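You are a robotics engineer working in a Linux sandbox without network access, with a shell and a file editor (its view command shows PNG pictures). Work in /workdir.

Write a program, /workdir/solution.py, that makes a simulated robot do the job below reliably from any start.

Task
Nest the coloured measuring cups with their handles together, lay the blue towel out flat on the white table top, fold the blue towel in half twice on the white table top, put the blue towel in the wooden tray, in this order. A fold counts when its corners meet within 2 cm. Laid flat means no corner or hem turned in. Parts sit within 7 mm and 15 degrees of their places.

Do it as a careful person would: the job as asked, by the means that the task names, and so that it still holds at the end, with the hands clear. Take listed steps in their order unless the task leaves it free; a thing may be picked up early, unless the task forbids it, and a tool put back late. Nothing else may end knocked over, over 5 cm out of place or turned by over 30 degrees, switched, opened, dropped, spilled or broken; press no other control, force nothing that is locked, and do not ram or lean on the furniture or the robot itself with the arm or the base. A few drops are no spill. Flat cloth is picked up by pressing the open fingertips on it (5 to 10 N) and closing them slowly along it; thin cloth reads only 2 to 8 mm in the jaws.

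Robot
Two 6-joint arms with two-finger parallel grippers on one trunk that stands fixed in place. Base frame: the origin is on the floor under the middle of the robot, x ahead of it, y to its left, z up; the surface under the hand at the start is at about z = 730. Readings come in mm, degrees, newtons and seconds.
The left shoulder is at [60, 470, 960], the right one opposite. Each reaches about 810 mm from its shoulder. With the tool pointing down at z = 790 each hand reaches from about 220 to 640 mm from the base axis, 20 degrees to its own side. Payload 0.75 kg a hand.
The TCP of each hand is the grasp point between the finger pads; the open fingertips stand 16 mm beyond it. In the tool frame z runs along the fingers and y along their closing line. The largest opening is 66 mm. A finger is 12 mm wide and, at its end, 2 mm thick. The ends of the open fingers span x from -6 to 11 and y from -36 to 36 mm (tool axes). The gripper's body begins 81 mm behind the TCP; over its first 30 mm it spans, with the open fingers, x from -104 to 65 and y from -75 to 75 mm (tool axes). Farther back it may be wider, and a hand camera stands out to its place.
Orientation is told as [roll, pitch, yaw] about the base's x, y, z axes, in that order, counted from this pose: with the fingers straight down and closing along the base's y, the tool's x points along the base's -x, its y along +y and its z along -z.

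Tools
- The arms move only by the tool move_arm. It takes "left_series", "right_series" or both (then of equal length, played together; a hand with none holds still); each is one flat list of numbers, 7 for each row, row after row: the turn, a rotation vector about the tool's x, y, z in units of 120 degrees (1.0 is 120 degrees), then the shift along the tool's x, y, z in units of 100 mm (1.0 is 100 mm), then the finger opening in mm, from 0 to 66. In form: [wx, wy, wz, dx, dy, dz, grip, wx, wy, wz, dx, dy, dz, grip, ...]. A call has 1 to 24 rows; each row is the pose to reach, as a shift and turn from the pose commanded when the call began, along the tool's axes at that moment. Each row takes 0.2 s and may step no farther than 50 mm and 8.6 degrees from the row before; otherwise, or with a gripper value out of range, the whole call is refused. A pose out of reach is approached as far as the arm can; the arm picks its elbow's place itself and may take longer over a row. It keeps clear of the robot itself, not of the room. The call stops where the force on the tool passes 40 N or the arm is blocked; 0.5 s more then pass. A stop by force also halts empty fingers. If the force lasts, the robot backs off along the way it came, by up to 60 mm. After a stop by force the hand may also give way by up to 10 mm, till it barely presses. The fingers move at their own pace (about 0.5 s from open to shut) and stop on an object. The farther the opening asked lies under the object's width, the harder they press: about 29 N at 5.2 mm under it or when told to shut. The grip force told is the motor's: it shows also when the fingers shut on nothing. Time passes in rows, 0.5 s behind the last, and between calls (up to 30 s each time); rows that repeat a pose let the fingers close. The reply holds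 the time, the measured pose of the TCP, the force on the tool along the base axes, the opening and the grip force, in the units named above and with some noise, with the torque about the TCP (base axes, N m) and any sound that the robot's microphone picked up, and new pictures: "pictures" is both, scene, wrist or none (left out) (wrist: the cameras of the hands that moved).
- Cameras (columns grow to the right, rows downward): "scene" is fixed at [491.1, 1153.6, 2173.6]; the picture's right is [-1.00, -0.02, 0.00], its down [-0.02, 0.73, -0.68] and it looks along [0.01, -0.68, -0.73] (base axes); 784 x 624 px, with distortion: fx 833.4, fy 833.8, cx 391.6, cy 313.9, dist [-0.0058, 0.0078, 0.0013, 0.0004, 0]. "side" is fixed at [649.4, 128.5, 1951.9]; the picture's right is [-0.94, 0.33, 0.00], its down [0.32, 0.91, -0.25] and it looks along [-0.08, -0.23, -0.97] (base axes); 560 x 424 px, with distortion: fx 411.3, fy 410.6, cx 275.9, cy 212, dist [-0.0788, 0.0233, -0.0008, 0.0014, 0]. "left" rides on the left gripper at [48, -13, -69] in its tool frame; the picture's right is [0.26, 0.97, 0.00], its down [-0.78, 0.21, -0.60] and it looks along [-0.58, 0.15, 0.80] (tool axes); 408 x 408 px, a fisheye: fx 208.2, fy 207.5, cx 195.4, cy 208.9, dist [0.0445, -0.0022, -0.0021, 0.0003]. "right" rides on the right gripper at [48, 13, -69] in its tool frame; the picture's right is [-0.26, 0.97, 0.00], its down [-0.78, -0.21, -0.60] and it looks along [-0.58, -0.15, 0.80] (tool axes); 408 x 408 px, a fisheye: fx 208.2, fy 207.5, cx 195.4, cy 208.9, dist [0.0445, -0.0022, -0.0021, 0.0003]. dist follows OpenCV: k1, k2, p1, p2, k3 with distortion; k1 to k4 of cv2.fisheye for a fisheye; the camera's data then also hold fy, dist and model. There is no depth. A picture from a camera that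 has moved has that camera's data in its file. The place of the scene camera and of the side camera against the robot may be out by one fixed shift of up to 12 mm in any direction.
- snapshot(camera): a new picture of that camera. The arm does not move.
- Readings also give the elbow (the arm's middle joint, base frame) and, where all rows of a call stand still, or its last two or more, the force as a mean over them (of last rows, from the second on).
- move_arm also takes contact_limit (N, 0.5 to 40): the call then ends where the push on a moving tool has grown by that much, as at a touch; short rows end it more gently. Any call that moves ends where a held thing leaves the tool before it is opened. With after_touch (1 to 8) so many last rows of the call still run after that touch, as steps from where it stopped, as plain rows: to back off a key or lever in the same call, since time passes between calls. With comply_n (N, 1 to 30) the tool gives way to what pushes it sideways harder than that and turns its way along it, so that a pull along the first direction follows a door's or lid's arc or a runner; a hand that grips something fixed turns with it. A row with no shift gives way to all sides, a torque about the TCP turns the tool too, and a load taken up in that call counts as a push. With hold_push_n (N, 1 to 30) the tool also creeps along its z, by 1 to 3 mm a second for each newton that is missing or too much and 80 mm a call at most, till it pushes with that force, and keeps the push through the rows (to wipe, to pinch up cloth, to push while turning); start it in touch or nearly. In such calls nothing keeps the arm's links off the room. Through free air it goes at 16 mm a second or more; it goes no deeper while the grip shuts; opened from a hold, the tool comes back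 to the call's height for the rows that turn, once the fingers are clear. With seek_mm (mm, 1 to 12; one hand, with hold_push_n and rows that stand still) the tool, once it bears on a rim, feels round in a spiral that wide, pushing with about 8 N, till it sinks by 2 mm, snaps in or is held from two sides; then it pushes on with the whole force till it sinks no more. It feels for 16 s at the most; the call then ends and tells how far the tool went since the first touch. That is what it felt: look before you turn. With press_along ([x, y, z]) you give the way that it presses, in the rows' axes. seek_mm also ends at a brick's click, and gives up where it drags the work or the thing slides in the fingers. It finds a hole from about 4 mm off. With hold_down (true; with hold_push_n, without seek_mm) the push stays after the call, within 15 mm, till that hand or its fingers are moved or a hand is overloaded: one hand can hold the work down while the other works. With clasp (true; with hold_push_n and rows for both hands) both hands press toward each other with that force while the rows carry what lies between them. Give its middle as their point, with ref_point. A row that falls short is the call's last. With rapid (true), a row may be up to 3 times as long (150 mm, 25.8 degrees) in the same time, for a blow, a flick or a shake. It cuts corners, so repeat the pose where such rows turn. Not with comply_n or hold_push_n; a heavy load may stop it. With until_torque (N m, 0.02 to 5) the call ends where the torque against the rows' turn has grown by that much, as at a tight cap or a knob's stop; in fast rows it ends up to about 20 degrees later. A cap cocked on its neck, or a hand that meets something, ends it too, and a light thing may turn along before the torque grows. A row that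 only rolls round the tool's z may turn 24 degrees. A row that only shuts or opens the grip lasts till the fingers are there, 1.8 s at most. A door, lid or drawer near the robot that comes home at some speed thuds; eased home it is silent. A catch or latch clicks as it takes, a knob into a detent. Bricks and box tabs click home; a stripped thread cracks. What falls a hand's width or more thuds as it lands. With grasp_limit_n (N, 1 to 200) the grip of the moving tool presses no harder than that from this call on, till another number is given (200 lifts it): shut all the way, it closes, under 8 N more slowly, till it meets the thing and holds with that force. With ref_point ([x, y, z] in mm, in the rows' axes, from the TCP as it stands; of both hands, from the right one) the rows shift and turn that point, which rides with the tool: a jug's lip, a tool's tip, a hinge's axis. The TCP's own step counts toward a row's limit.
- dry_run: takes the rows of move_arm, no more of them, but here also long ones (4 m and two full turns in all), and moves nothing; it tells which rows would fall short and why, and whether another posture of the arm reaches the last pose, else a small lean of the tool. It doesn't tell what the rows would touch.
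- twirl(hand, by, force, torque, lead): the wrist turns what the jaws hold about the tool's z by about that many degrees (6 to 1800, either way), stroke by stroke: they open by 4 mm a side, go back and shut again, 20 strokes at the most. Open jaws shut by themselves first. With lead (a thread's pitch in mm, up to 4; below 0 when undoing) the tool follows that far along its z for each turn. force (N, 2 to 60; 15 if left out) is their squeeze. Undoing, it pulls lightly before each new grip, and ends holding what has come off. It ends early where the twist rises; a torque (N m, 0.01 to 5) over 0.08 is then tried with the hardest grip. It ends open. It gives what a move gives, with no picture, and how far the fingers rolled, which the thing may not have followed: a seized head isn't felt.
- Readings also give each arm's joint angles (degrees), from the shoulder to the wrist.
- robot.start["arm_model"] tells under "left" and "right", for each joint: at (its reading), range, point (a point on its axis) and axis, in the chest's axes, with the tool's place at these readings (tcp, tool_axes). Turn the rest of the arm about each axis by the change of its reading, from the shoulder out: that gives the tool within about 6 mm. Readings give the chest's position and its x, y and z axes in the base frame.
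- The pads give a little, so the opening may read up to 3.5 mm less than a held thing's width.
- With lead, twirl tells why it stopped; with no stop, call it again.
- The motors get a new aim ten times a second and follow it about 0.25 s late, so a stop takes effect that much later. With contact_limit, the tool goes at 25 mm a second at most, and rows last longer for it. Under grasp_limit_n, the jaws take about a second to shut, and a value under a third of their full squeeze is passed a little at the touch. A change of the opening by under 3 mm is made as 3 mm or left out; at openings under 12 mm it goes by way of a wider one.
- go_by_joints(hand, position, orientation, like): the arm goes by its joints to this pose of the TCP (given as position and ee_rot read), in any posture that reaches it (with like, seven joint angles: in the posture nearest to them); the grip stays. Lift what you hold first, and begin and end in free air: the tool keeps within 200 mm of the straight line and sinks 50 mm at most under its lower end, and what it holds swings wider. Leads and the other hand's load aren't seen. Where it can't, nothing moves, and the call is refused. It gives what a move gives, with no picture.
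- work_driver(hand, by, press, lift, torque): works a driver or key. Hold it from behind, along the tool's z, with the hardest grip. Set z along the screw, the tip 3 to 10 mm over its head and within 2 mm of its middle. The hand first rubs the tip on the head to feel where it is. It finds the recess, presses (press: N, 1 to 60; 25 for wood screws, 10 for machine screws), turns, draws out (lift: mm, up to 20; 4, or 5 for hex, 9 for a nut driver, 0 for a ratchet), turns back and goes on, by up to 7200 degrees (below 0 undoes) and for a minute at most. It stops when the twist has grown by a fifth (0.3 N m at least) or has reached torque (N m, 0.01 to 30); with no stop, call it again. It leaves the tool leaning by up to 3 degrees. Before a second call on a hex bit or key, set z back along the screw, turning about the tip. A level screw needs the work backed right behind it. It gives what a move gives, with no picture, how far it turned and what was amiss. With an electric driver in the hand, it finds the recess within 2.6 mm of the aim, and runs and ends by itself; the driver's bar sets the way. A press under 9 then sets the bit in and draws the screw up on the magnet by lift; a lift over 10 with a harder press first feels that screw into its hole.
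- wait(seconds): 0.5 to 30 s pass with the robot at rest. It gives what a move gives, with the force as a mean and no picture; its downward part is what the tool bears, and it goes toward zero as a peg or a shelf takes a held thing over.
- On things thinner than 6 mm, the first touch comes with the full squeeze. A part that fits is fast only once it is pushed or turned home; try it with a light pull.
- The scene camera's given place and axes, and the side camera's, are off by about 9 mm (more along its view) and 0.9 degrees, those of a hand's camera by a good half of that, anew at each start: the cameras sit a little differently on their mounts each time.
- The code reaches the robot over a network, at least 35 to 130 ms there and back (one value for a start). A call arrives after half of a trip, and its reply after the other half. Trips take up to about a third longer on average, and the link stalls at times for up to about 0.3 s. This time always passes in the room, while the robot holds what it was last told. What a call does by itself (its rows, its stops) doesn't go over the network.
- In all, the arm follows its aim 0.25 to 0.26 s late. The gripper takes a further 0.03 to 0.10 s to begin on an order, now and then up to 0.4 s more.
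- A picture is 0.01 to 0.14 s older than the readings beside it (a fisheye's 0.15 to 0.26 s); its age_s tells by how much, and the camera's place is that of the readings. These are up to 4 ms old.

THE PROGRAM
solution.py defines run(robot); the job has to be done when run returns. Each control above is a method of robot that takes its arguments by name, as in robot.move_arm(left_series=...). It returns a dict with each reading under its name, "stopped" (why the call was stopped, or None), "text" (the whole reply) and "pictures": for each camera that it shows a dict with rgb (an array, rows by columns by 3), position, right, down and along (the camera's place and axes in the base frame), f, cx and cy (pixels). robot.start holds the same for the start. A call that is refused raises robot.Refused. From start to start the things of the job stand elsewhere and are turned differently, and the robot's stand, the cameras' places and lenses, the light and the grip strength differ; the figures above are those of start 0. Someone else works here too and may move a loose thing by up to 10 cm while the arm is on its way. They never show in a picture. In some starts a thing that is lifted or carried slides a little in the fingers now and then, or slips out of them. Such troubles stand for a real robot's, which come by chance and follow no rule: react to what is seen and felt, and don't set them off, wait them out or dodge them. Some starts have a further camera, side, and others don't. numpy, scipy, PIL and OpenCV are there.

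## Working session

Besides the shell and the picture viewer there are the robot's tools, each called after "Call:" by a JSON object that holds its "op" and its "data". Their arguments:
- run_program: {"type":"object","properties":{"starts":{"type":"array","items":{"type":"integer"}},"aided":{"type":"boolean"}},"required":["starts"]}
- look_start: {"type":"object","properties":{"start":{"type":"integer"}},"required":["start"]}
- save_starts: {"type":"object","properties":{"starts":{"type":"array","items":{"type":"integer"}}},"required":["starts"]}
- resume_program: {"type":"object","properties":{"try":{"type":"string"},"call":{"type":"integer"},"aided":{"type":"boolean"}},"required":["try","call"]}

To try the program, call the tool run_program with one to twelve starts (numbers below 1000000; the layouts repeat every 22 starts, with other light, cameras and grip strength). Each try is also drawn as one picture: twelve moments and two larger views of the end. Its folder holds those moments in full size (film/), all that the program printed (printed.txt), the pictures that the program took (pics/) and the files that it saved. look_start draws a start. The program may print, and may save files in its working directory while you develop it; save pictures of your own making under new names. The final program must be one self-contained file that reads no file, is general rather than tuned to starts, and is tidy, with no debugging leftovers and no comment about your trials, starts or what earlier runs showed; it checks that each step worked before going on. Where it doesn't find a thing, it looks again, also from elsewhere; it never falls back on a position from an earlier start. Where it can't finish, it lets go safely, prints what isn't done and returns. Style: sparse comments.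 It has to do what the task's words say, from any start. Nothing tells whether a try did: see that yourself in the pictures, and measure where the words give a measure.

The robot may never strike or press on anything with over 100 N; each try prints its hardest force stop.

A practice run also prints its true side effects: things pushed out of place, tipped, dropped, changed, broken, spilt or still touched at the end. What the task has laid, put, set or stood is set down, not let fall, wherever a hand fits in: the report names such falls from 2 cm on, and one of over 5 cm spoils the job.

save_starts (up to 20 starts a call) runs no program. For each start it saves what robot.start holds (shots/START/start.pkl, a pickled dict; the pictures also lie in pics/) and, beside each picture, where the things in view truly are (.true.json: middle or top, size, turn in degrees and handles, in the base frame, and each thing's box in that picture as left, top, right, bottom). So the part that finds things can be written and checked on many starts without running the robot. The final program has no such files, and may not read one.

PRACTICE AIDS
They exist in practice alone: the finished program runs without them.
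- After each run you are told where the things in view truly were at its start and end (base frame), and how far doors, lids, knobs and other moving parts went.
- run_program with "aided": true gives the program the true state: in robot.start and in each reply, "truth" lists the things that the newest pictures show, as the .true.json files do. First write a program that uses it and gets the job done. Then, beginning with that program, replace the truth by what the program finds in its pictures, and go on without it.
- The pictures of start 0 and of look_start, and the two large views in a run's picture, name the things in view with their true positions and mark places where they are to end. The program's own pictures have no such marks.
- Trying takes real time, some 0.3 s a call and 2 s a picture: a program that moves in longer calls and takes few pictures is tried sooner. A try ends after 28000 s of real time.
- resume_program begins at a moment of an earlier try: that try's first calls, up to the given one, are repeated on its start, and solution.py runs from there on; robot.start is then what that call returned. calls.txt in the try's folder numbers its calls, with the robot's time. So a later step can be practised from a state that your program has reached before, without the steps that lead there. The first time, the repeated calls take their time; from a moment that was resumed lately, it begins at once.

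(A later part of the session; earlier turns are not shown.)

```bash
cd /workdir && cat src/p1_geom.py src/p2_arm.py
```

```text
"""Nest the measuring cups, spread the towel, fold it twice and put it in the tray.

Lengths are in mm, angles in degrees, poses are 4x4 matrices in the base frame.
"""
import itertools
import math
import re

import cv2
import numpy as np
from scipy.ndimage import binary_fill_holes, maximum_filter1d
from scipy.spatial.transform import Rotation

TABLE = 730.0
UP = np.array([0.0, 0.0, 1.0])
DOWN = np.diag([-1.0, 1.0, -1.0])
TIP = 14.5
OPEN = 66.0


class Trouble(Exception):
    """A step did not work out."""


# ---------------------------------------------------------------- geometry

def pose(p=(0, 0, 0), R=None):
    T = np.eye(4)
    T[:3, 3] = p
    if R is not None:
        T[:3, :3] = R
    return T


def turn(vector):
    return cv2.Rodrigues(np.radians(np.asarray(vector, float)))[0]


def turn_of(R):
    return Rotation.from_matrix(R).as_rotvec(degrees=True)


def nudge(x):
    return pose(x[:3], turn(x[3:]))


def inv(T):
    return pose(-T[:3, :3].T @ T[:3, 3], T[:3, :3].T)


def carry(T, points):
    return np.asarray(points, float) @ T[:3, :3].T + T[:3, 3]


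def shifted(T, by):
    return pose(by) @ T


def blend(A, B, s):
    R = A[:3, :3] @ turn(s * turn_of(A[:3, :3].T @ B[:3, :3]))
    return pose(A[:3, 3] + s * (B[:3, 3] - A[:3, 3]), R)


def gap(A, B):
    return norm(A[:3, 3] - B[:3, 3]), norm(turn_of(A[:3, :3].T @ B[:3, :3]))


def norm(v):
    return np.linalg.norm(v, axis=-1)


def unit(v):
    v = np.asarray(v, float)
    return v / (norm(v)[..., None] + 1e-12)


def heading(angle):
    return np.array([math.cos(math.radians(angle)), math.sin(math.radians(angle)), 0.0])


def bearing(v):
    return math.degrees(math.atan2(v[1], v[0]))


def wrap(angle):
    return (angle + 180) % 360 - 180


def at(xy, z):
    return np.array([xy[0], xy[1], z], float)


def hand_pose(p, yaw, lean=0.0, toward=None):
    """Fingers down, camera looking toward yaw; the fingertips lean toward the given bearing."""
    axis = heading((yaw if toward is None else toward) - 90)
    return pose(p, turn(axis * lean) @ turn(UP * yaw) @ DOWN)


def sample(image, uv):
    uv = np.asarray(uv, np.float32)
    return cv2.remap(image, uv[..., 0], uv[..., 1], cv2.INTER_LINEAR)


class View:
    """A picture with its lens and the pose of its camera."""

    def __init__(self, picture):
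        self.rgb = np.asarray(picture["rgb"])
        axes = np.array([picture["right"], picture["down"], picture["along"]], float).T
        self.pose = pose(picture["position"], Rotation.from_matrix(axes).as_matrix())
        self.focal = np.array([picture["f"], picture.get("fy", picture["f"])])
        self.centre = np.array([picture["cx"], picture["cy"]])
        self.dist = np.array(picture.get("dist", [0] * 5), float)
        self.fisheye = picture.get("model") == "fisheye"

    def pixels(self, X):
        """Pixels of points given in the camera's frame."""
        k = self.dist
        if self.fisheye:
            r = np.hypot(X[..., 0], X[..., 1]) + 1e-9
            t = np.minimum(np.arctan2(r, X[..., 2]), 1.6)
            t2 = t * t
            xy = X[..., :2] * (t * (1 + t2 * (k[0] + t2 * (k[1] + t2 * (k[2] + t2 * k[3])))) / r)[..., None]
        else:
            z = np.maximum(X[..., 2], 1e-3)
            x, y = X[..., 0] / z, X[..., 1] / z
            r2 = np.minimum(x * x + y * y, 1.5)
            g = 1 + r2 * (k[0] + r2 * (k[1] + r2 * k[4]))
            xy = np.stack([x * g + 2 * k[2] * x * y + k[3] * (r2 + 2 * x * x),
                           y * g + 2 * k[3] * x * y + k[2] * (r2 + 2 * y * y)], -1)
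        return xy * self.focal + self.centre

    def project(self, points):
        return self.pixels(carry(inv(self.pose), points))

    def rays(self, uv):
        xy = (np.asarray(uv, float).reshape(-1, 2) - self.centre) / self.focal
        if self.fisheye:
            k, seen = self.dist, norm(xy) + 1e-9
            t = seen
            for _ in range(8):
                t = seen / (1 + t**2 * (k[0] + t**2 * (k[1] + t**2 * (k[2] + t**2 * k[3]))))
            d = np.c_[xy * (np.sin(t) / seen)[:, None], np.cos(t)]
        else:
            xy = cv2.undistortPoints(xy[:, None], np.eye(3), self.dist)[:, 0]
            d = unit(np.c_[xy, np.ones(len(xy))])
        return d @ self.pose[:3, :3].T

    def on_plane(self, uv, z):
        d, eye = self.rays(uv), self.pose[:3, 3]
        return eye + d * ((z - eye[2]) / np.minimum(d[:, 2], -1e-3))[:, None]


# ---------------------------------------------------------------- arms

JOINTS = [0, 1, 3, 4, 5, 6]
STIFFNESS = np.array([3700.0, 3700.0, 4500.0, 2000.0, 2000.0, 1000.0])  # N mm per degree
STAND_FRONT, STAND_TOP = 187.0, 855.0


def finger_points(opening, side):
    """Points on the edges of one finger, in the tool's frame."""
    s = np.linspace(0, 1, 12)[:, None, None]
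    tip = np.array([[-6, 0, 15], [11, 0, 15], [-6, 3, 15], [11, 3, 15]])
    root = np.array([[-22, 0, -62], [22, 0, -62], [-22, 44, -62], [22, 44, -62]])
    return (tip + s * (root - tip) + [0, opening / 2, 0]).reshape(-1, 3) * [1, side, 1]


HAND = np.vstack([finger_points(50, -1), finger_points(50, 1),
                  [[x, y, -58] for x in (35, 68) for y in (-32, 0, 32)],
                  [[x, side * y, -81] for x, y in ((-104, 10), (-60, 45), (0, 75), (35, 55), (65, 10)) for side in (-1, 1)],
                  [50 * heading(angle) + UP * z for angle in range(0, 360, 45) for z in (-130, -200)]])


def clearance(T):
    """How far the hand, in one pose or each of many, stays from the robot's stand."""
    x, z = (T[..., k, :3] @ HAND.T + T[..., k, 3:] for k in (0, 2))
    return np.where(z < STAND_TOP, x - STAND_FRONT, 999).min(-1)


class Arm:
    """Kinematics of one arm. errors holds those of its joint readings, camera mount and base, six each."""

    def __init__(self, name, start):
        model, chest = start["arm_model"][name], np.array(start["chest position"], float).round()
        self.name = name
        self.zero = np.array(model["at"])[JOINTS]
        self.points = np.array(model["point"])[JOINTS] + chest
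        self.axes = unit(np.array(model["axis"])[JOINTS])
        self.limits = np.array(model["range"])[JOINTS]
        self.home = pose(model["tcp"] + chest, Rotation.from_matrix(np.array(model["tool_axes"]).T).as_matrix())
        self.shoulder = self.points[1]
        self.errors = np.zeros(18)
        self.blur = 0.0
        self.read(start)
        self.mount = inv(self.forward(self.q)) @ View(start["pictures"][name]).pose
        self.goal = self.q.copy()
        self.aim = None
        self.way = np.zeros(6)
        self.offset = np.zeros(3)
        self.grip = OPEN

    def forward(self, q, jacobian=False):
        R, t, axes, points = np.eye(3), np.zeros(3), [], []
        for axis, point, angle in zip(self.axes, self.points, q - self.zero):
            axes.append(R @ axis)
            points.append(R @ point + t)
            R = R @ turn(axis * angle)
            t = points[-1] - R @ point
        T = pose(t, R) @ self.home
        if not jacobian:
            return T
        axes = np.array(axes)
        return T, np.vstack([np.radians(np.cross(axes, T[:3, 3] - points).T), axes.T])

    def miss(self, q, target):
        T, J = self.forward(q, True)
        return np.r_[target[:3, 3] - T[:3, 3], turn_of(target[:3, :3] @ T[:3, :3].T)], J

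    def solve(self, target, q=None):
        """Joint readings at which the tool truly has this pose; None if out of reach."""
        q = (self.goal if q is None else q) + self.errors[:6]
        target = inv(self.base(self.errors)) @ shifted(target, self.offset)
        for _ in range(40):
            e, J = self.miss(q, target)
            if np.abs(e).max() < 0.01:
                q = q - self.errors[:6]
                return q if self.room(q) > 0 else None
            step = np.linalg.solve(J.T @ J + 1e-3 * np.eye(6), J.T @ e)
            q = q + step * min(1, 15 / np.abs(step).max())
        return None

    def seed(self, target):
        """Joint angles near those of a usual posture for this pose."""
        azimuth = bearing(target[:3, 3] - self.shoulder)
        roll = wrap(bearing(-target[:3, 0]) - azimuth)
        side = np.sign(self.axes[0, 2])
        return np.array([side * azimuth, 30, 80, 0, 70, -side * roll])

    def room(self, q):
        """Least distance to a joint's limit or to the stretched elbow."""
        spare = np.minimum(q - self.limits[:, 0], self.limits[:, 1] - q) - 1
        return min(spare.min(), q[2] + self.errors[2] - 24)

    def read(self, reply):
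        told = np.array(reply[self.name + "_joint angles"])[JOINTS]
        R = Rotation.from_euler("xyz", reply[self.name + "_ee_rot"], degrees=True).as_matrix() @ DOWN
        e, J = self.miss(told, pose(reply[self.name + "_position"], R))
        self.q = told + np.linalg.solve(J.T @ J + 2 * np.eye(6), J.T @ e)
        self.width, self.squeeze = reply[self.name + "_width"], reply[self.name + "_grasp_force"]
        self.force = np.array(reply.get(self.name + "_mean force", reply[self.name + "_ft_force"]))

    def base(self, errors):
        return pose(self.shoulder) @ nudge(errors[12:]) @ pose(-self.shoulder)

    def tool(self, q=None):
        return self.base(self.errors) @ self.forward((self.q if q is None else q) + self.errors[:6])

    def wanted(self):
        return shifted(self.tool(self.goal), -self.offset)

    def trim(self, height=True):
        """Makes up, from now on, for what the tool misses its goal by in free air."""
        error = (self.tool() - self.wanted())[:3, 3]
        self.offset[:2] -= (0.7 * error[:2]).clip(-2.5, 2.5)
        self.offset[2] = (self.offset[2] - height * error[2]).clip(-9, 9)

    def holds(self):
        return self.grip == 0 and self.width > 0.8

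    def camera(self, q, errors=None):
        errors = self.errors if errors is None else errors
        return self.base(errors) @ self.forward(q + errors[:6]) @ self.mount @ nudge(errors[6:12])

    def lag(self, q, way):
        """How far each joint stays off its aim when it moves the given way (-1 to 1)."""
        T = self.forward(q)
        reach = norm((T[:3, 3] - 200 * T[:3, 2] - self.shoulder)[:2])
        rising = np.array([-0.15, 0.35, -0.1, -0.13, -0.25, -0.2])
        falling = np.array([0.15, 0.0052 * reach, 0.85, 0.13, 0.25, 0.2])
        return (rising + falling) / 2 + way * (rising - falling) / 2

    def aims(self, goals, push=0.0):
        """Joint aims that make the soft joints follow these goals, pressing down with push newtons."""
        aims = []
        for q in goals:
            step = q - self.goal
            self.way = np.where(np.abs(step) > 0.02, np.sign(step), self.way)
            self.goal = q
            torque = -push * np.degrees(self.forward(q, True)[1][2])
            aims.append(q - self.lag(q, self.way) + torque / STIFFNESS)
        return aims


class Rig:
    """Moves the arms in the true frame and takes their pictures."""

    def __init__(self, robot):
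        self.robot = robot
        self.left, self.right = self.arms = [Arm(name, robot.start) for name in ("left", "right")]
        self.stopped = None

    def note(self, reply):
        for arm in self.arms:
            arm.read(reply)
        self.stopped = reply["stopped"] or ("out of reach" if "out of reach" in reply["text"] else None)

    def command(self, arm, aim):
        """Goes by the joints; unlike rows, this does not depend on what was commanded before."""
        T = arm.forward(aim)
        angles = Rotation.from_matrix(T[:3, :3] @ DOWN).as_euler("xyz", degrees=True)
        try:
            self.note(self.robot.go_by_joints(hand=arm.name, position=T[:3, 3].tolist(), orientation=angles.tolist(),
                                              like=np.insert(aim, 2, 0).tolist()))
        except self.robot.Refused as refusal:
            self.stopped = str(refusal)
        arm.aim = arm.q.copy() if self.stopped else aim

    def jump(self, arm, q):
        self.command(arm, arm.aims([q])[0])
        self.check_stop([arm])

    def check_stop(self, arms):
        """After a stop the arms are told to stay where they are."""
        reason = self.stopped
        if reason:
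            for arm in arms:
                arm.goal, arm.way = arm.q.copy(), np.zeros(6)
                self.command(arm, arm.aims([arm.goal])[0])
            raise Trouble(f"move stopped: {reason}")

    def send(self, aims, grips=None, landed=False):
        """Plays joint aims, given per arm as lists of equal length, with an opening for each.

        Cloth that buckles between fingers on the table counts as lost now and then; landed plays on through that.
        """
        arms, rows = list(aims), []
        last = {arm: arm.aim for arm in arms}
        for k in range(len(aims[arms[0]])):
            steps = [gap(arm.forward(last[arm]), arm.forward(aims[arm][k])) for arm in arms]
            parts = max(1, *(math.ceil(max(d / 46, a / 8)) for d, a in steps))
            for s in np.arange(1, parts + 1) / parts:
                rows.append({arm: (last[arm] + s * (aims[arm][k] - last[arm]),
                                   grips[arm][k] if grips and arm in grips else arm.grip) for arm in arms})
            last = {arm: aims[arm][k] for arm in arms}
        while rows:
            series, played = {}, 24
            for arm in arms:
                origin, numbers = inv(arm.forward(arm.aim)), []
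                for row in rows[:played]:
                    arm.aim, arm.grip = row[arm]
                    T = origin @ arm.forward(arm.aim)
                    numbers += [*turn_of(T[:3, :3]) / 120, *T[:3, 3] / 100, arm.grip]
                series[arm.name + "_series"] = [float(x) for x in numbers]
            self.note(self.robot.move_arm(**series))
            lost = landed and re.search(r"row (\d+).*left the tool", self.stopped or "")
            if lost:
                played = int(lost[1])
                for arm in arms:
                    self.command(arm, rows[played - 1][arm][0])
            else:
                self.check_stop(arms)
            rows = rows[played:]

    def follow(self, paths, step=35.0, swing=7.0):
        """Takes each arm along straight lines through its list of poses, all arms in step."""
        goals = {arm: [arm.goal] for arm in paths}
        last = {arm: arm.wanted() for arm in paths}
        for targets in zip(*paths.values()):
            targets = dict(zip(paths, targets))
            gaps = [gap(last[arm], T) for arm, T in targets.items()]
            count = max(1, *(math.ceil(max(d / step, a / swing)) for d, a in gaps))
            for arm, T in targets.items():
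                for s in np.arange(1, count + 1) / count:
                    q = arm.solve(blend(last[arm], T, s), goals[arm][-1])
                    if q is None:
                        raise Trouble(f"the {arm.name} hand cannot reach {T[:3, 3].round()}")
                    goals[arm].append(q)
            last = targets
        self.send({arm: arm.aims(qs[1:]) for arm, qs in goals.items()})

    def move(self, arm, *targets, **pace):
        self.follow({arm: targets}, **pace)

    def travel(self, goals):
        """Takes each arm to its joint angles along a straight line in joint space."""
        count = 1
        for arm, q in goals.items():
            arm.offset[:2] = 0
            poses = [arm.forward(arm.goal + s * (q - arm.goal)) for s in np.linspace(0, 1, 9)]
            d, a = np.max([gap(A, B) for A, B in zip(poses, poses[1:])], 0) * 8
            count = max(count, math.ceil(d / 42), math.ceil(a / 7.5))
        shares = np.arange(1, count + 1) / count
        self.send({arm: arm.aims([arm.goal + s * (q - arm.goal) for s in shares]) for arm, q in goals.items()})

    def lower(self, targets, heights, step=4.0):
        """Descends in stages to these heights over the targets; the first stage has to end in free air."""
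        for stage, height in enumerate(heights):
            for arm in targets if stage else ():
                arm.trim(height=stage == 1)
            self.follow({arm: [shifted(T, UP * height)] for arm, T in targets.items()}, step=step)

    def fingers(self, arms, opening, step=OPEN):
        rows = max(1, int(min(abs(arm.grip - opening) for arm in arms) / step))
        grips = {arm: np.linspace(arm.grip, opening, rows + 1)[1:] for arm in arms}
        self.send({arm: [arm.aim] * rows for arm in arms}, grips)

    def look(self, *arms):
        """Pictures from the hands at rest, with their cameras' true poses."""
        self.note(self.robot.wait(seconds=0.5))
        views = [View(self.robot.snapshot(camera=arm.name)["pictures"][arm.name]) for arm in arms]
        for view, arm in zip(views, arms):
            view.arm, view.q, view.opening, view.pose = arm, arm.q.copy(), arm.width, arm.camera(arm.q)
        return [balance(view) for view in views]
```

```bash
cd /workdir && cat src/p5_cloth.py src/p9_run.py dev/e1.py dev/devlib.py; sed -n 292,301p src/p7_towel.py
```

```text
# ---------------------------------------------------------------- seeing the towel and the tray

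LENGTH, WIDTH = 430.0, 292.0
CHECKS = 36.0
TRAY = 290.0, 230.0, 30.0
TRAY_FLOOR = 6.0
MAP = np.stack(np.meshgrid(np.arange(130, 800, CELL), np.arange(-740, 360, CELL), [TABLE]), -1)[:, :, 0]


def disc(radius):
    return cv2.getStructuringElement(cv2.MORPH_ELLIPSE, (2 * round(radius / CELL) + 1,) * 2)


def on_map(image, points):
    return sample(image, (np.asarray(points)[..., :2] - MAP[0, 0, :2]) / CELL)


def blueness(view):
    r, g, b = cv2.split(view.image)
    return np.minimum(b - r, 3.5 * np.minimum(g - r, b - g)) / (b + r + 0.1)


def woodness(view):
    return np.float32((view.hue > 14) & (view.hue < 48) & (view.saturation > 0.27))


def mosaic(views, measure, level):
    """Lays a measure of the pictures out on MAP, favouring near views. Also tells which cells were seen."""
    points = MAP + UP * (level - TABLE)
    total = weight = 0
    for view in views:
        uv = view.project(points)
        share = sample(unblocked(view), uv) * np.float32(300 / norm(points - view.pose[:3, 3])) ** 8
        total, weight = total + share * sample(measure(view), uv), weight + share
    return total / (weight + 1e-9), weight > 1e-4


def largest_patch(mask):
    count, labels, stats, _ = cv2.connectedComponentsWithStats(np.uint8(mask))
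    if count < 2:
        return np.zeros(mask.shape, np.uint8)
    return np.uint8(binary_fill_holes(labels == 1 + stats[1:, cv2.CC_STAT_AREA].argmax()))


def outline_of(mask):
    """The mask's edge as points CELL apart, anticlockwise from above."""
    contour = max(cv2.findContours(mask, cv2.RETR_EXTERNAL, cv2.CHAIN_APPROX_NONE)[0], key=len)[::-1, 0]
    points = MAP[contour[:, 1], contour[:, 0]]
    points = (points + np.roll(points, 1, 0) + np.roll(points, -1, 0)) / 3
    run = np.r_[0, norm(np.diff(points, axis=0)).cumsum()]
    return np.stack([np.interp(np.arange(0, run[-1], CELL), run, p) for p in points.T], 1)


def line_through(points):
    """A point and a direction, running from the first of the points to the last."""
    dx, dy, x, y = cv2.fitLine(np.float32(points[:, :2]), cv2.DIST_HUBER, 2, 0.01, 0.01)[:, 0]
    along = np.array([dx, dy, 0.0])
    return np.array([x, y, TABLE]), along * (1 if along @ (points[-1] - points[0]) > 0 else -1)


def crossing(first, second):
    (p, u), (q, v) = first, second
    return p + u * np.cross(q - p, v)[2] / (np.cross(u, v)[2] + 1e-9)


class Corner:
    """A place where the outline turns; blunt is how much of its apex is missing."""

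    def __init__(self, points):
        middle = len(points) // 2
        for start, end, missing in ((13, 36, 15), (6, 28, 8)):
            before = line_through(points[middle - end:middle - start + 1])
            after = line_through(points[middle + start:middle + end + 1])
            self.angle = 180 - (bearing(after[1]) - bearing(before[1]) + 90) % 360 + 90
            self.inward = bearing(after[1]) + self.angle / 2
            self.apex = crossing(before, after) if self.angle > 20 else points[middle]
            self.blunt = norm(points - self.apex).min()
            self.tip = self.apex + heading(self.inward) * max(0, self.blunt - 5)
            self.square = abs(self.angle - 90) < 14 and self.blunt < missing
            if self.square:
                break


class Chart:
    """The towel as seen from above."""

    def __init__(self, views, level=TABLE + 1):
        self.views = views
        self.shade, seen = mosaic(views, blueness, level)
        strongest = cv2.dilate(self.shade, disc(7))
        blue = (self.shade > 0.07) & (self.shade > 0.4 * strongest) & (cv2.dilate(strongest, disc(20)) > 0.22)
        self.mask = largest_patch(cv2.morphologyEx(np.uint8(blue), cv2.MORPH_CLOSE, disc(24)))
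        self.area = self.mask.sum() * CELL**2
        self.found = self.area > 2500
        self.corners, self.whole = [], False
        if not self.found:
            return
        self.middle = MAP[self.mask > 0].mean(0)
        self.outline = points = outline_of(self.mask)
        unseen = on_map(cv2.dilate(np.uint8(~seen), disc(12)), points[None])[0] > 0
        self.whole = not unseen.any()
        back, on = unit(points - np.roll(points, 20, 0)), unit(np.roll(points, -20, 0) - points)
        turning = np.degrees(np.arctan2(np.cross(back, on)[:, 2], (back * on).sum(1)))
        for k in np.flatnonzero((turning > 42) & (turning == maximum_filter1d(turning, 41, mode="wrap"))):
            near = np.arange(k - 36, k + 37) % len(points)
            if not unseen[near[23:-23]].any():
                self.corners.append(Corner(points[near]))

    def hem(self, start, end):
        """From 0 to 1, how well the checks to the left of this line run along it."""
        along = unit(end - start)
        s, t = np.meshgrid(np.arange(30, norm(end - start) - 30, CELL), np.arange(8, 62, CELL))
        points = start + s[..., None] * along + t[..., None] * np.cross(UP, along)
        strip, cloth = on_map(self.shade, points), on_map(self.mask, points)
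        size = 27, 27
        level = cv2.blur(strip, size)
        stripes = sum(cv2.blur((cv2.blur(strip, way) - level) ** 2, size) for way in ((27, 1), (1, 27)))
        return float((cloth * stripes / (cv2.blur((strip - level) ** 2, size) + 1e-4)).mean())

    def bulge(self, start, end):
        """How far the outline keeps away from this line."""
        return norm(np.linspace(start, end, 30)[:, None] - self.outline).min(1).max()

    def rectangle(self):
        """The corners of four lines fitted to the outline, anticlockwise from the near left one."""
        points = self.outline
        box = np.array([at(p, TABLE) for p in cv2.boxPoints(cv2.minAreaRect(np.float32(points[:, :2])))])
        box = box if np.cross(box[1] - box[0], box[2] - box[1])[2] > 0 else box[::-1]
        for _ in range(2):
            ways = unit(np.roll(box, -1, 0) - box)
            nearest = np.cross(ways, points[:, None] - box)[..., 2].argmin(1)
            sides = [points[nearest == k] for k in range(4)]
            if min(map(len, sides)) >= 10:
                lines = [line_through(side[(side @ way).argsort()]) for side, way in zip(sides, ways)]
                box = np.array([crossing(lines[k - 1], lines[k]) for k in range(4)])
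        return np.roll(box, -(box[:, 1] - box[:, 0]).argmax(), 0)

    def flaws(self, deep, wide):
        """How far the outline is from a rectangle of this size, and how much of its bluntest corner is missing."""
        if not self.whole:
            return math.inf, math.inf
        box, points, apexes, blunts, skews = self.rectangle(), self.outline, [], [], []
        for k in range(4):
            outward = unit(unit(box[k] - box[k - 1]) + unit(box[k] - box[k - 3]))
            near = points[((points @ outward).argmax() + np.arange(-36, 37)) % len(points)]
            before, after = line_through(near[:24]), line_through(near[49:])
            apexes.append(crossing(before, after))
            blunts.append(((apexes[-1] - near) @ outward).min())
            skews.append(abs(wrap(bearing(after[1]) - bearing(before[1]) - 90)))
        sides = np.roll(apexes, -1, 0) - apexes
        dent = np.cross(unit(sides), points[:, None] - apexes)[..., 2].min(1).max()
        print('   flaws', norm(sides), round(dent), np.round(skews), np.round(blunts))  # DEBUG
        return max(dent, *skews, *np.abs(norm(sides) - [wide, deep] * 2) - 2), max(blunts)


def dark_stripe(shade, point, way, along):
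    """How far along way the middle of the nearest dark stripe lies from point."""
    s, t = np.meshgrid(np.arange(-CHECKS, CHECKS + 1, CELL), np.arange(8, 62, CELL))
    profile, weights = on_map(shade, point + s[..., None] * way + t[..., None] * along).mean(0), np.hanning(s.shape[1])
    wave = (profile - np.average(profile, weights=weights)) * weights * np.exp(2j * np.pi * s[0] / CHECKS)
    return np.angle(wave.sum()) * CHECKS / (2 * np.pi)


def hanging_length(view, top):
    """How far the towel reaches down from top, seen from the left."""
    aside, down = np.meshgrid(np.arange(-130, 131, CELL), np.arange(0, top[2] - TABLE, CELL))
    uv = view.project(top + aside[..., None] * heading(0) - down[..., None] * UP)
    blue = np.uint8(sample(blueness(view) * (unblocked(view) > 0.3), uv) > 0.15)
    blue = cv2.morphologyEx(cv2.morphologyEx(blue, cv2.MORPH_OPEN, disc(2)), cv2.MORPH_CLOSE, disc(20))
    return down[largest_patch(blue) > 0].max(initial=0)


def find_tray(views):
    """The tray's pose, with x along it, or None."""
    wood, seen = mosaic(views, woodness, TABLE + TRAY[2])
    wood = np.float32(np.where(seen, wood, 0.5))
    x, y = np.meshgrid(*[np.arange(-200, 201, CELL)] * 2)
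    best = 0.62, None
    for yaw in range(-90, 90, 3):
        along, across = heading(yaw), heading(yaw + 90)
        outside = np.maximum(np.abs(x * along[0] + y * along[1]) - TRAY[0] / 2, np.abs(x * across[0] + y * across[1]) - TRAY[1] / 2)
        inner, rim, ring = outside < -20, (outside >= -20) & (outside < 0), (outside >= 0) & (outside < 16)
        scores = cv2.filter2D(wood, -1, np.float32(0.2 * inner / inner.sum() + 0.8 * rim / rim.sum() - ring / ring.sum()))
        cell = np.unravel_index(scores.argmax(), scores.shape)
        if scores[cell] > best[0]:
            best = scores[cell], standing(*MAP[cell][:2], yaw, TABLE + TRAY_FLOOR)
    print('   tray', round(float(best[0]), 2), None if best[1] is None else (best[1][:2, 3], round(yaw_of(best[1]))))  # DEBUG
    return best[1]


def near_edge(views):
    """The x from which on the table is there."""
    top, _ = mosaic(views, lambda view: np.float32((view.saturation < 0.2) | (blueness(view) > 0.07)), TABLE)
    rows = np.abs(MAP[:, 0, 1] + 100) < 200
    gaps = MAP[0, (top[rows].mean(0) < 0.7) & (MAP[0, :, 0] < 330), 0]
    return gaps.max(initial=MAP[0, 0, 0])


# ---------------------------------------------------------------- the job

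def run(robot):
    rig = Rig(robot)
    nesting = Nesting(rig)
    towel = Towel(rig, nesting.cups)
    undone = []
    try:
        nesting.survey()
        nesting.nest()
    except (Trouble, robot.Refused) as trouble:
        undone.append(f"nesting the cups ({trouble}), and all of the towel's steps")
    if not undone:
        try:
            park(rig, *rig.arms)
            towel.finish()
        except (Trouble, robot.Refused) as trouble:
            undone.append(f"folding and stowing the towel ({trouble})")
    try:
        park(rig, *rig.arms)
    except (Trouble, robot.Refused) as trouble:
        undone.append(f"parking the hands ({trouble})")
    print("Not done: " + "; ".join(undone) if undone else "Done.")

import random, traceback
STYLES=dict(A=(55,-12,False,0,'air'),B=(55,-12,False,0,'tug'),C=(55,-7,True,0,'air'),D=(55,-7,True,0,'tug'),E=(50,10,True,0,'rub'),F=(50,6,False,30,'rub'))
def pairs(o):
    c=np.array(o['own_corners']); return round(norm(c[0]-c[1])),round(norm(c[2]-c[3]))
def run(robot):
    global QUIET; QUIET=True
    rec=Rec(robot); rec.limit=LIMIT; out=[]; R=random.Random(int(abs(robot.start['left_position'][0]*977+robot.start['right_position'][1]*131)*10))
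    def mark(s,show=True): show and out.append(s); print('##',s,len(rec.log)-1,round(rec.t),truth_of(rec))
    try:
        rig=Rig(rec); rec.rig=rig; N=Nesting(rig); N.survey(); keep(N,'survey.pkl')
        N.nest(); park(rig,*rig.arms); keep(N); mark(f'N{round(rec.t)}/{len(N.failed)}')
        T=Towel(rig,N.cups); T.look_at_tray()
        order=[]; state=0; views=0; T.used=None; crashes=0; tries=0; rounds=0
        while True:
            try:
                chart=T.scan(); o=truth_towel(rec)
                if not chart.whole: chart=Chart(chart.views+T.look_at_tray(2)); o=truth_towel(rec) or o
                if not chart.found: raise Trouble('not seen')
                share=chart.area/LENGTH/WIDTH; used,T.used=T.used,None; fl=chart.flaws(*SIZES[state]) if share>0.15 else None
                note(rec,'scan',share=share,used=used,state=state,laid=list(T.laid),flaws=fl,truth=o)
                if o is None: mark('?'); T.spread(chart); continue
                if state==0:
                    f=flaw(o); clean=isinstance(used,tuple); flat=chart.whole and f.max()<=9 and o['lies_open']>=0.97
                    key=clean and next(k for k,v in STYLES.items() if v==used[0])
                    if clean: order.remove(key)
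                    mark('-' if used is None else 'r' if not clean else f"{key if used[1] else key.lower()}{f.max()}")
                    if used and fl and fl[0]<16 and fl[1]<20 and views<5:
                        views+=1; note(rec,'closeups',flaw=f,flaws=Chart(chart.views+T.corner_views(chart.rectangle())).flaws(*SIZES[0]),far=fl)
                    if flat: T.laid=T.laid[-1:]
                    if used and (flat and (T.lays>=6 and not rounds or rec.t>1150) or chart.whole and not rounds and rec.t>1500 and f.max()<=25 and o['lies_open']>=0.94):
                        note(rec,'fold1',flaw=f,box=chart.rectangle()); state=1; tries=0; T.laid=[]; T.fold(chart,FOLDS[0])
                        continue
                    order=order or R.sample(list(STYLES),6); order.append(order.pop(0)); T.style=STYLES[order[0]]; T.spread(chart)
                elif state==1:
                    tries+=1
                    if tries==1 and T.lays and share>0.9: mark('again'); T.fold(chart,FOLDS[0]); tries=0; continue
                    mark(f'h{max(pairs(o))}')
                    if not chart.whole or abs(share-0.49)>0.1 or tries>4: state=0; continue
                    note(rec,'fold2',box=chart.rectangle()); T.fold(chart,FOLDS[1]); state=2; tries=0
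                else:
                    mark(f"q{spread4(np.array(o['own_corners']))}"); tries+=1
                    if chart.whole and abs(share-0.25)<0.07 and tries<4:
                        T.scoop=R.choice([35,48]),R.choice([3,6]),R.choice([55,80,110]); note(rec,'stow',scoop=T.scoop,box=chart.rectangle()); rounds+=1; T.stow(chart.rectangle())
                        ok,seen=T.stowed(); note(rec,'stowed',ok=ok,flaws=seen.flaws(*SIZES[2])); mark(f"s{spread4(np.array(truth_towel(rec)['own_corners']))}{'+' if ok else '-'}")
                        if rounds==1: park(rig,rig.right); N.true_up(14,6.8); park(rig,*rig.arms)
                    state=0
            except Trouble as e:
                note(rec,'trouble',e=str(e)); T.used=None; mark('!'+str(e)[-9:].replace(' ','_'))
                try: T.let_go()
                except Trouble as e: mark('!!'+str(e)[-9:])
            except Exception as e:
                print(traceback.format_exc()); mark('CRASH '+repr(e)[:40]); crashes+=1; state=0
                if crashes>4: break
                try: T.let_go()
                except Trouble as e: mark('!!'+str(e)[-9:])
    except (Trouble,Timeout) as e: mark('END '+str(e))
    finally: rec.save(); pickle.dump(RES,open('res.pkl','wb')); say(' '.join(out))
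LIMIT=1850

import pickle, time, copy
np.set_printoptions(precision=1, suppress=True, linewidth=200)
say=print
_dbg=[]
def print(*a,**k):
    if 'View' in globals() and not _dbg and QUIET: _dbg.append(open('dbg.txt','w'))
    say(*a,**(dict(file=_dbg[0],flush=True) if _dbg else {}))
QUIET=False
class Timeout(BaseException): pass
class Rec:
    limit=1e9
    def __init__(s, robot):
        s.rig=None; s.base=0; s.robot=robot; s.start=robot.start; s.Refused=robot.Refused; s.log=[('start',{},robot.start)]; s.last=robot.start; s.t=robot.start.get('t',0)
    def __getattr__(s,name):
        f=getattr(s.robot,name)
        def g(**kw):
            if s.t>s.limit: raise Timeout()
            t0=time.time(); r=f(**kw); r['wall']=time.time()-t0; r['arms']=copy.deepcopy([a.__dict__ for a in s.rig.arms]) if s.rig else None; s.log.append((name,kw,r)); s.last=r; s.t=r.get('t',s.t); r.get('stopped') and print('STOP',r['stopped'][:60]); return r
        return g
    def save(s): print('wall',round(sum(r.get('wall',0) for _,_,r in s.log[1:])),'pics',round(sum(r.get('wall',0) for n,_,r in s.log[1:] if n=='snapshot')),'sim',round(s.t-s.start['t'])); pickle.dump(s.log,open('log.pkl','wb'))
def towel_truth(rec,cam='side'):
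    r=rec.snapshot(camera=cam)
    for o in r.get('truth',[]) if isinstance(r.get('truth'),list) else r.get('truth',{}).get('things',[]):
        if 'towel' in o['name']: return o
def things(r):
    t=r.get('truth',[]); return t['things'] if isinstance(t,dict) else t
def true_cups(truth):
    out={}
    D=[120,90,82,70,61,52,39]
    for o in truth:
        if 'measure' in o['name']:
            i=int(np.argmin([abs(o['size'][1]-d) for d in D])); a=math.radians(o['yaw'])
            out[i]=np.array([o['centre'][0]-25*math.cos(a),o['centre'][1]-25*math.sin(a),o['yaw'],*o['foot_top_z'],o['tilt']])
    return out
def keep(obj,name='state.pkl'):
    rig=obj.rig; rb=rig.robot; rig.robot=None
    d=dict(arms=[a.__dict__ for a in rig.arms],cups=[{k:v for k,v in c.__dict__.items() if k not in('pinches','stations')} for c in obj.cups],bare=obj.bare)
    pickle.dump(d,open(name,'wb')); rig.robot=rb
def restore(rec,path):
    d=pickle.load(open(path,'rb'))
    rig=Rig.__new__(Rig); rig.robot=rec; rig.stopped=None; rig.arms=[]
    for a in d['arms']:
        arm=Arm.__new__(Arm); arm.__dict__.update(a); rig.arms.append(arm)
    rig.left,rig.right=rig.arms; rec.rig=rig
    return rig,d
def gauge(run):
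    d=pickle.load(open(f'/workdir/runs/{run}/survey.pkl','rb')); s=int(run.split('start')[1])%22
    import json,glob
    tr={}
    for f in glob.glob(f'/workdir/shots/{s}/pics/*.true.json'):
        t=json.load(open(f)); tr.update(true_cups(t['things'] if isinstance(t,dict) else t))
    ks=[k for k in tr if d['cups'][k]['pose'] is not None]
    A=np.array([tr[k][:2] for k in ks]); B=np.array([d['cups'][k]['pose'][:2,3] for k in ks])
    a,b=A-A.mean(0),B-B.mean(0); th=math.atan2((a[:,0]*b[:,1]-a[:,1]*b[:,0]).sum(),(a*b).sum())
    G=pose((0,0,0),turn(UP*math.degrees(th))); G[:2,3]=B.mean(0)-G[:2,:2]@A.mean(0)
    return G
def tw(rec,G,label='',cam='side'):
    o=towel_truth(rec,cam)
    if o is None: print(label,'towel not in view'); return None
    c=carry(G,o['own_corners']); print(label,'call',len(rec.log)-1+rec.base,c.round().astype(int).tolist(),'open',o['lies_open'],'top',o['top_z'],{k:v for k,v in o.items() if k not in('name','centre','corners','top_z','own_corners','lies_open','box')} or ''); return c
def resume(rec,run,call):
    """call: number in calls.txt of that run"""
    log=pickle.load(open(f'/workdir/runs/{run}/log.pkl','rb'))
    total=int(open(f'/workdir/runs/{run}/calls.txt').read().strip().split('\n')[-1].split()[0]); i=call-(total-(len(log)-1)); assert i>0
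    rig=Rig.__new__(Rig); rig.robot=rec; rig.stopped=None; rig.arms=[]
    for a in log[i][2]['arms']:
        arm=Arm.__new__(Arm); arm.__dict__.update(a); rig.arms.append(arm)
    rig.left,rig.right=rig.arms; rec.rig=rig; rec.base=call
    if 'left_width' in log[i][2]: rig.note(log[i][2])
    return rig
def report(rig): print('   ',*[f'{a.name} {tip_of(a.tool())} err {a.tool()[:3,3]-a.wanted()[:3,3]} w {a.width} g {a.squeeze} f {a.force};' for a in rig.arms])
def shots(rig,*names):
    rig.note(rig.robot.wait(seconds=0.5))
    for n in names: rig.robot.snapshot(camera=n)
def meets(c): print('   meet 0-3',(c[0]-c[3]).round(),'1-2',(c[1]-c[2]).round(),'0-1',(c[0]-c[1]).round(),'3-2',(c[3]-c[2]).round())
def spread4(c): return round(max(norm(a-b) for a in c for b in c))
def truth_of(rec):
    for n,k,r in rec.log[::-1]:
        for o in things(r):
            if 'towel' in o['name']:
                c=np.array(o['own_corners']); d=lambda i,j:round(norm(c[i]-c[j]))
                return f"open {o['lies_open']} top {o['top_z']} sides {d(0,1),d(1,2),d(2,3),d(3,0)} diag {d(0,2),d(1,3)} {c.astype(int).tolist()}"
        if n=='snapshot': break
    return ''

def truth_towel(rec):
    for n,k,r in rec.log[::-1][:12]:
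        for o in things(r):
            if 'towel' in o['name']: return o
def flaw(o):
    """how far each own corner is from the best fitting true rectangle"""
    c=np.array(o['own_corners'])[:,:2]; best=None
    for m in (1,-1):
        A=np.array([[-215,-146*m],[215,-146*m],[215,146*m],[-215,146*m]],float); w=np.ones(4)
        for _ in range(12):
            a,b=A-w@A/w.sum(),c-w@c/w.sum(); th=math.atan2((w*(a[:,0]*b[:,1]-a[:,1]*b[:,0])).sum(),(w[:,None]*a*b).sum())
            e=norm(a@turn(UP*math.degrees(th))[:2,:2].T-b); w=1/(9+e**2)
        if best is None or e.sum()<best.sum(): best=e
    order=sorted(range(4),key=lambda k:(c[k,0]>c[:,0].mean(),-c[k,1]))
    return best[order].round().astype(int)
RES=[]
def probe(rig,label,*cams):
    rec=rig.robot
    if not hasattr(rec,'log'): return
    if cams!=('scene',): rig.note(rec.wait(seconds=0.5))
    for c in cams: rec.snapshot(camera=c)
    note(rec,label,w=[a.width for a in rig.arms],sq=[a.squeeze for a in rig.arms],tips=[tip_of(a.tool()) for a in rig.arms])
def note(rec,label,**k):
    o=None
    for n,kw,r in rec.log[::-1]:
        if n!='snapshot' or o is not None: break
        o=next((x for x in things(r) if 'towel' in x['name']),None)
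    RES.append(dict(label=label,call=len(rec.log)-1,t=rec.t,o=o,**k))
                                    590 - max(strain(arm, T) for arm, T in ends.items()), 20 + 2 * clearance(ends[self.rig.left]), -45 - y])
                best = max(best, (-np.exp(-margins / 10).sum(), (middle, angle)), key=lambda option: option[0])
        return best[1]

    def corner_grips(self, chart, corners, hem):
        """Pinches that raise a ridge into each corner, and the slides that keep the hem from stretching; or None."""
        poses, slides = {}, {}
        for arm, corner in corners.items():
            poses[arm] = self.pinch_pose(arm, self.bite(chart, corner), corner.inward, 30, (0, 180))
            if poses[arm] is None:
```

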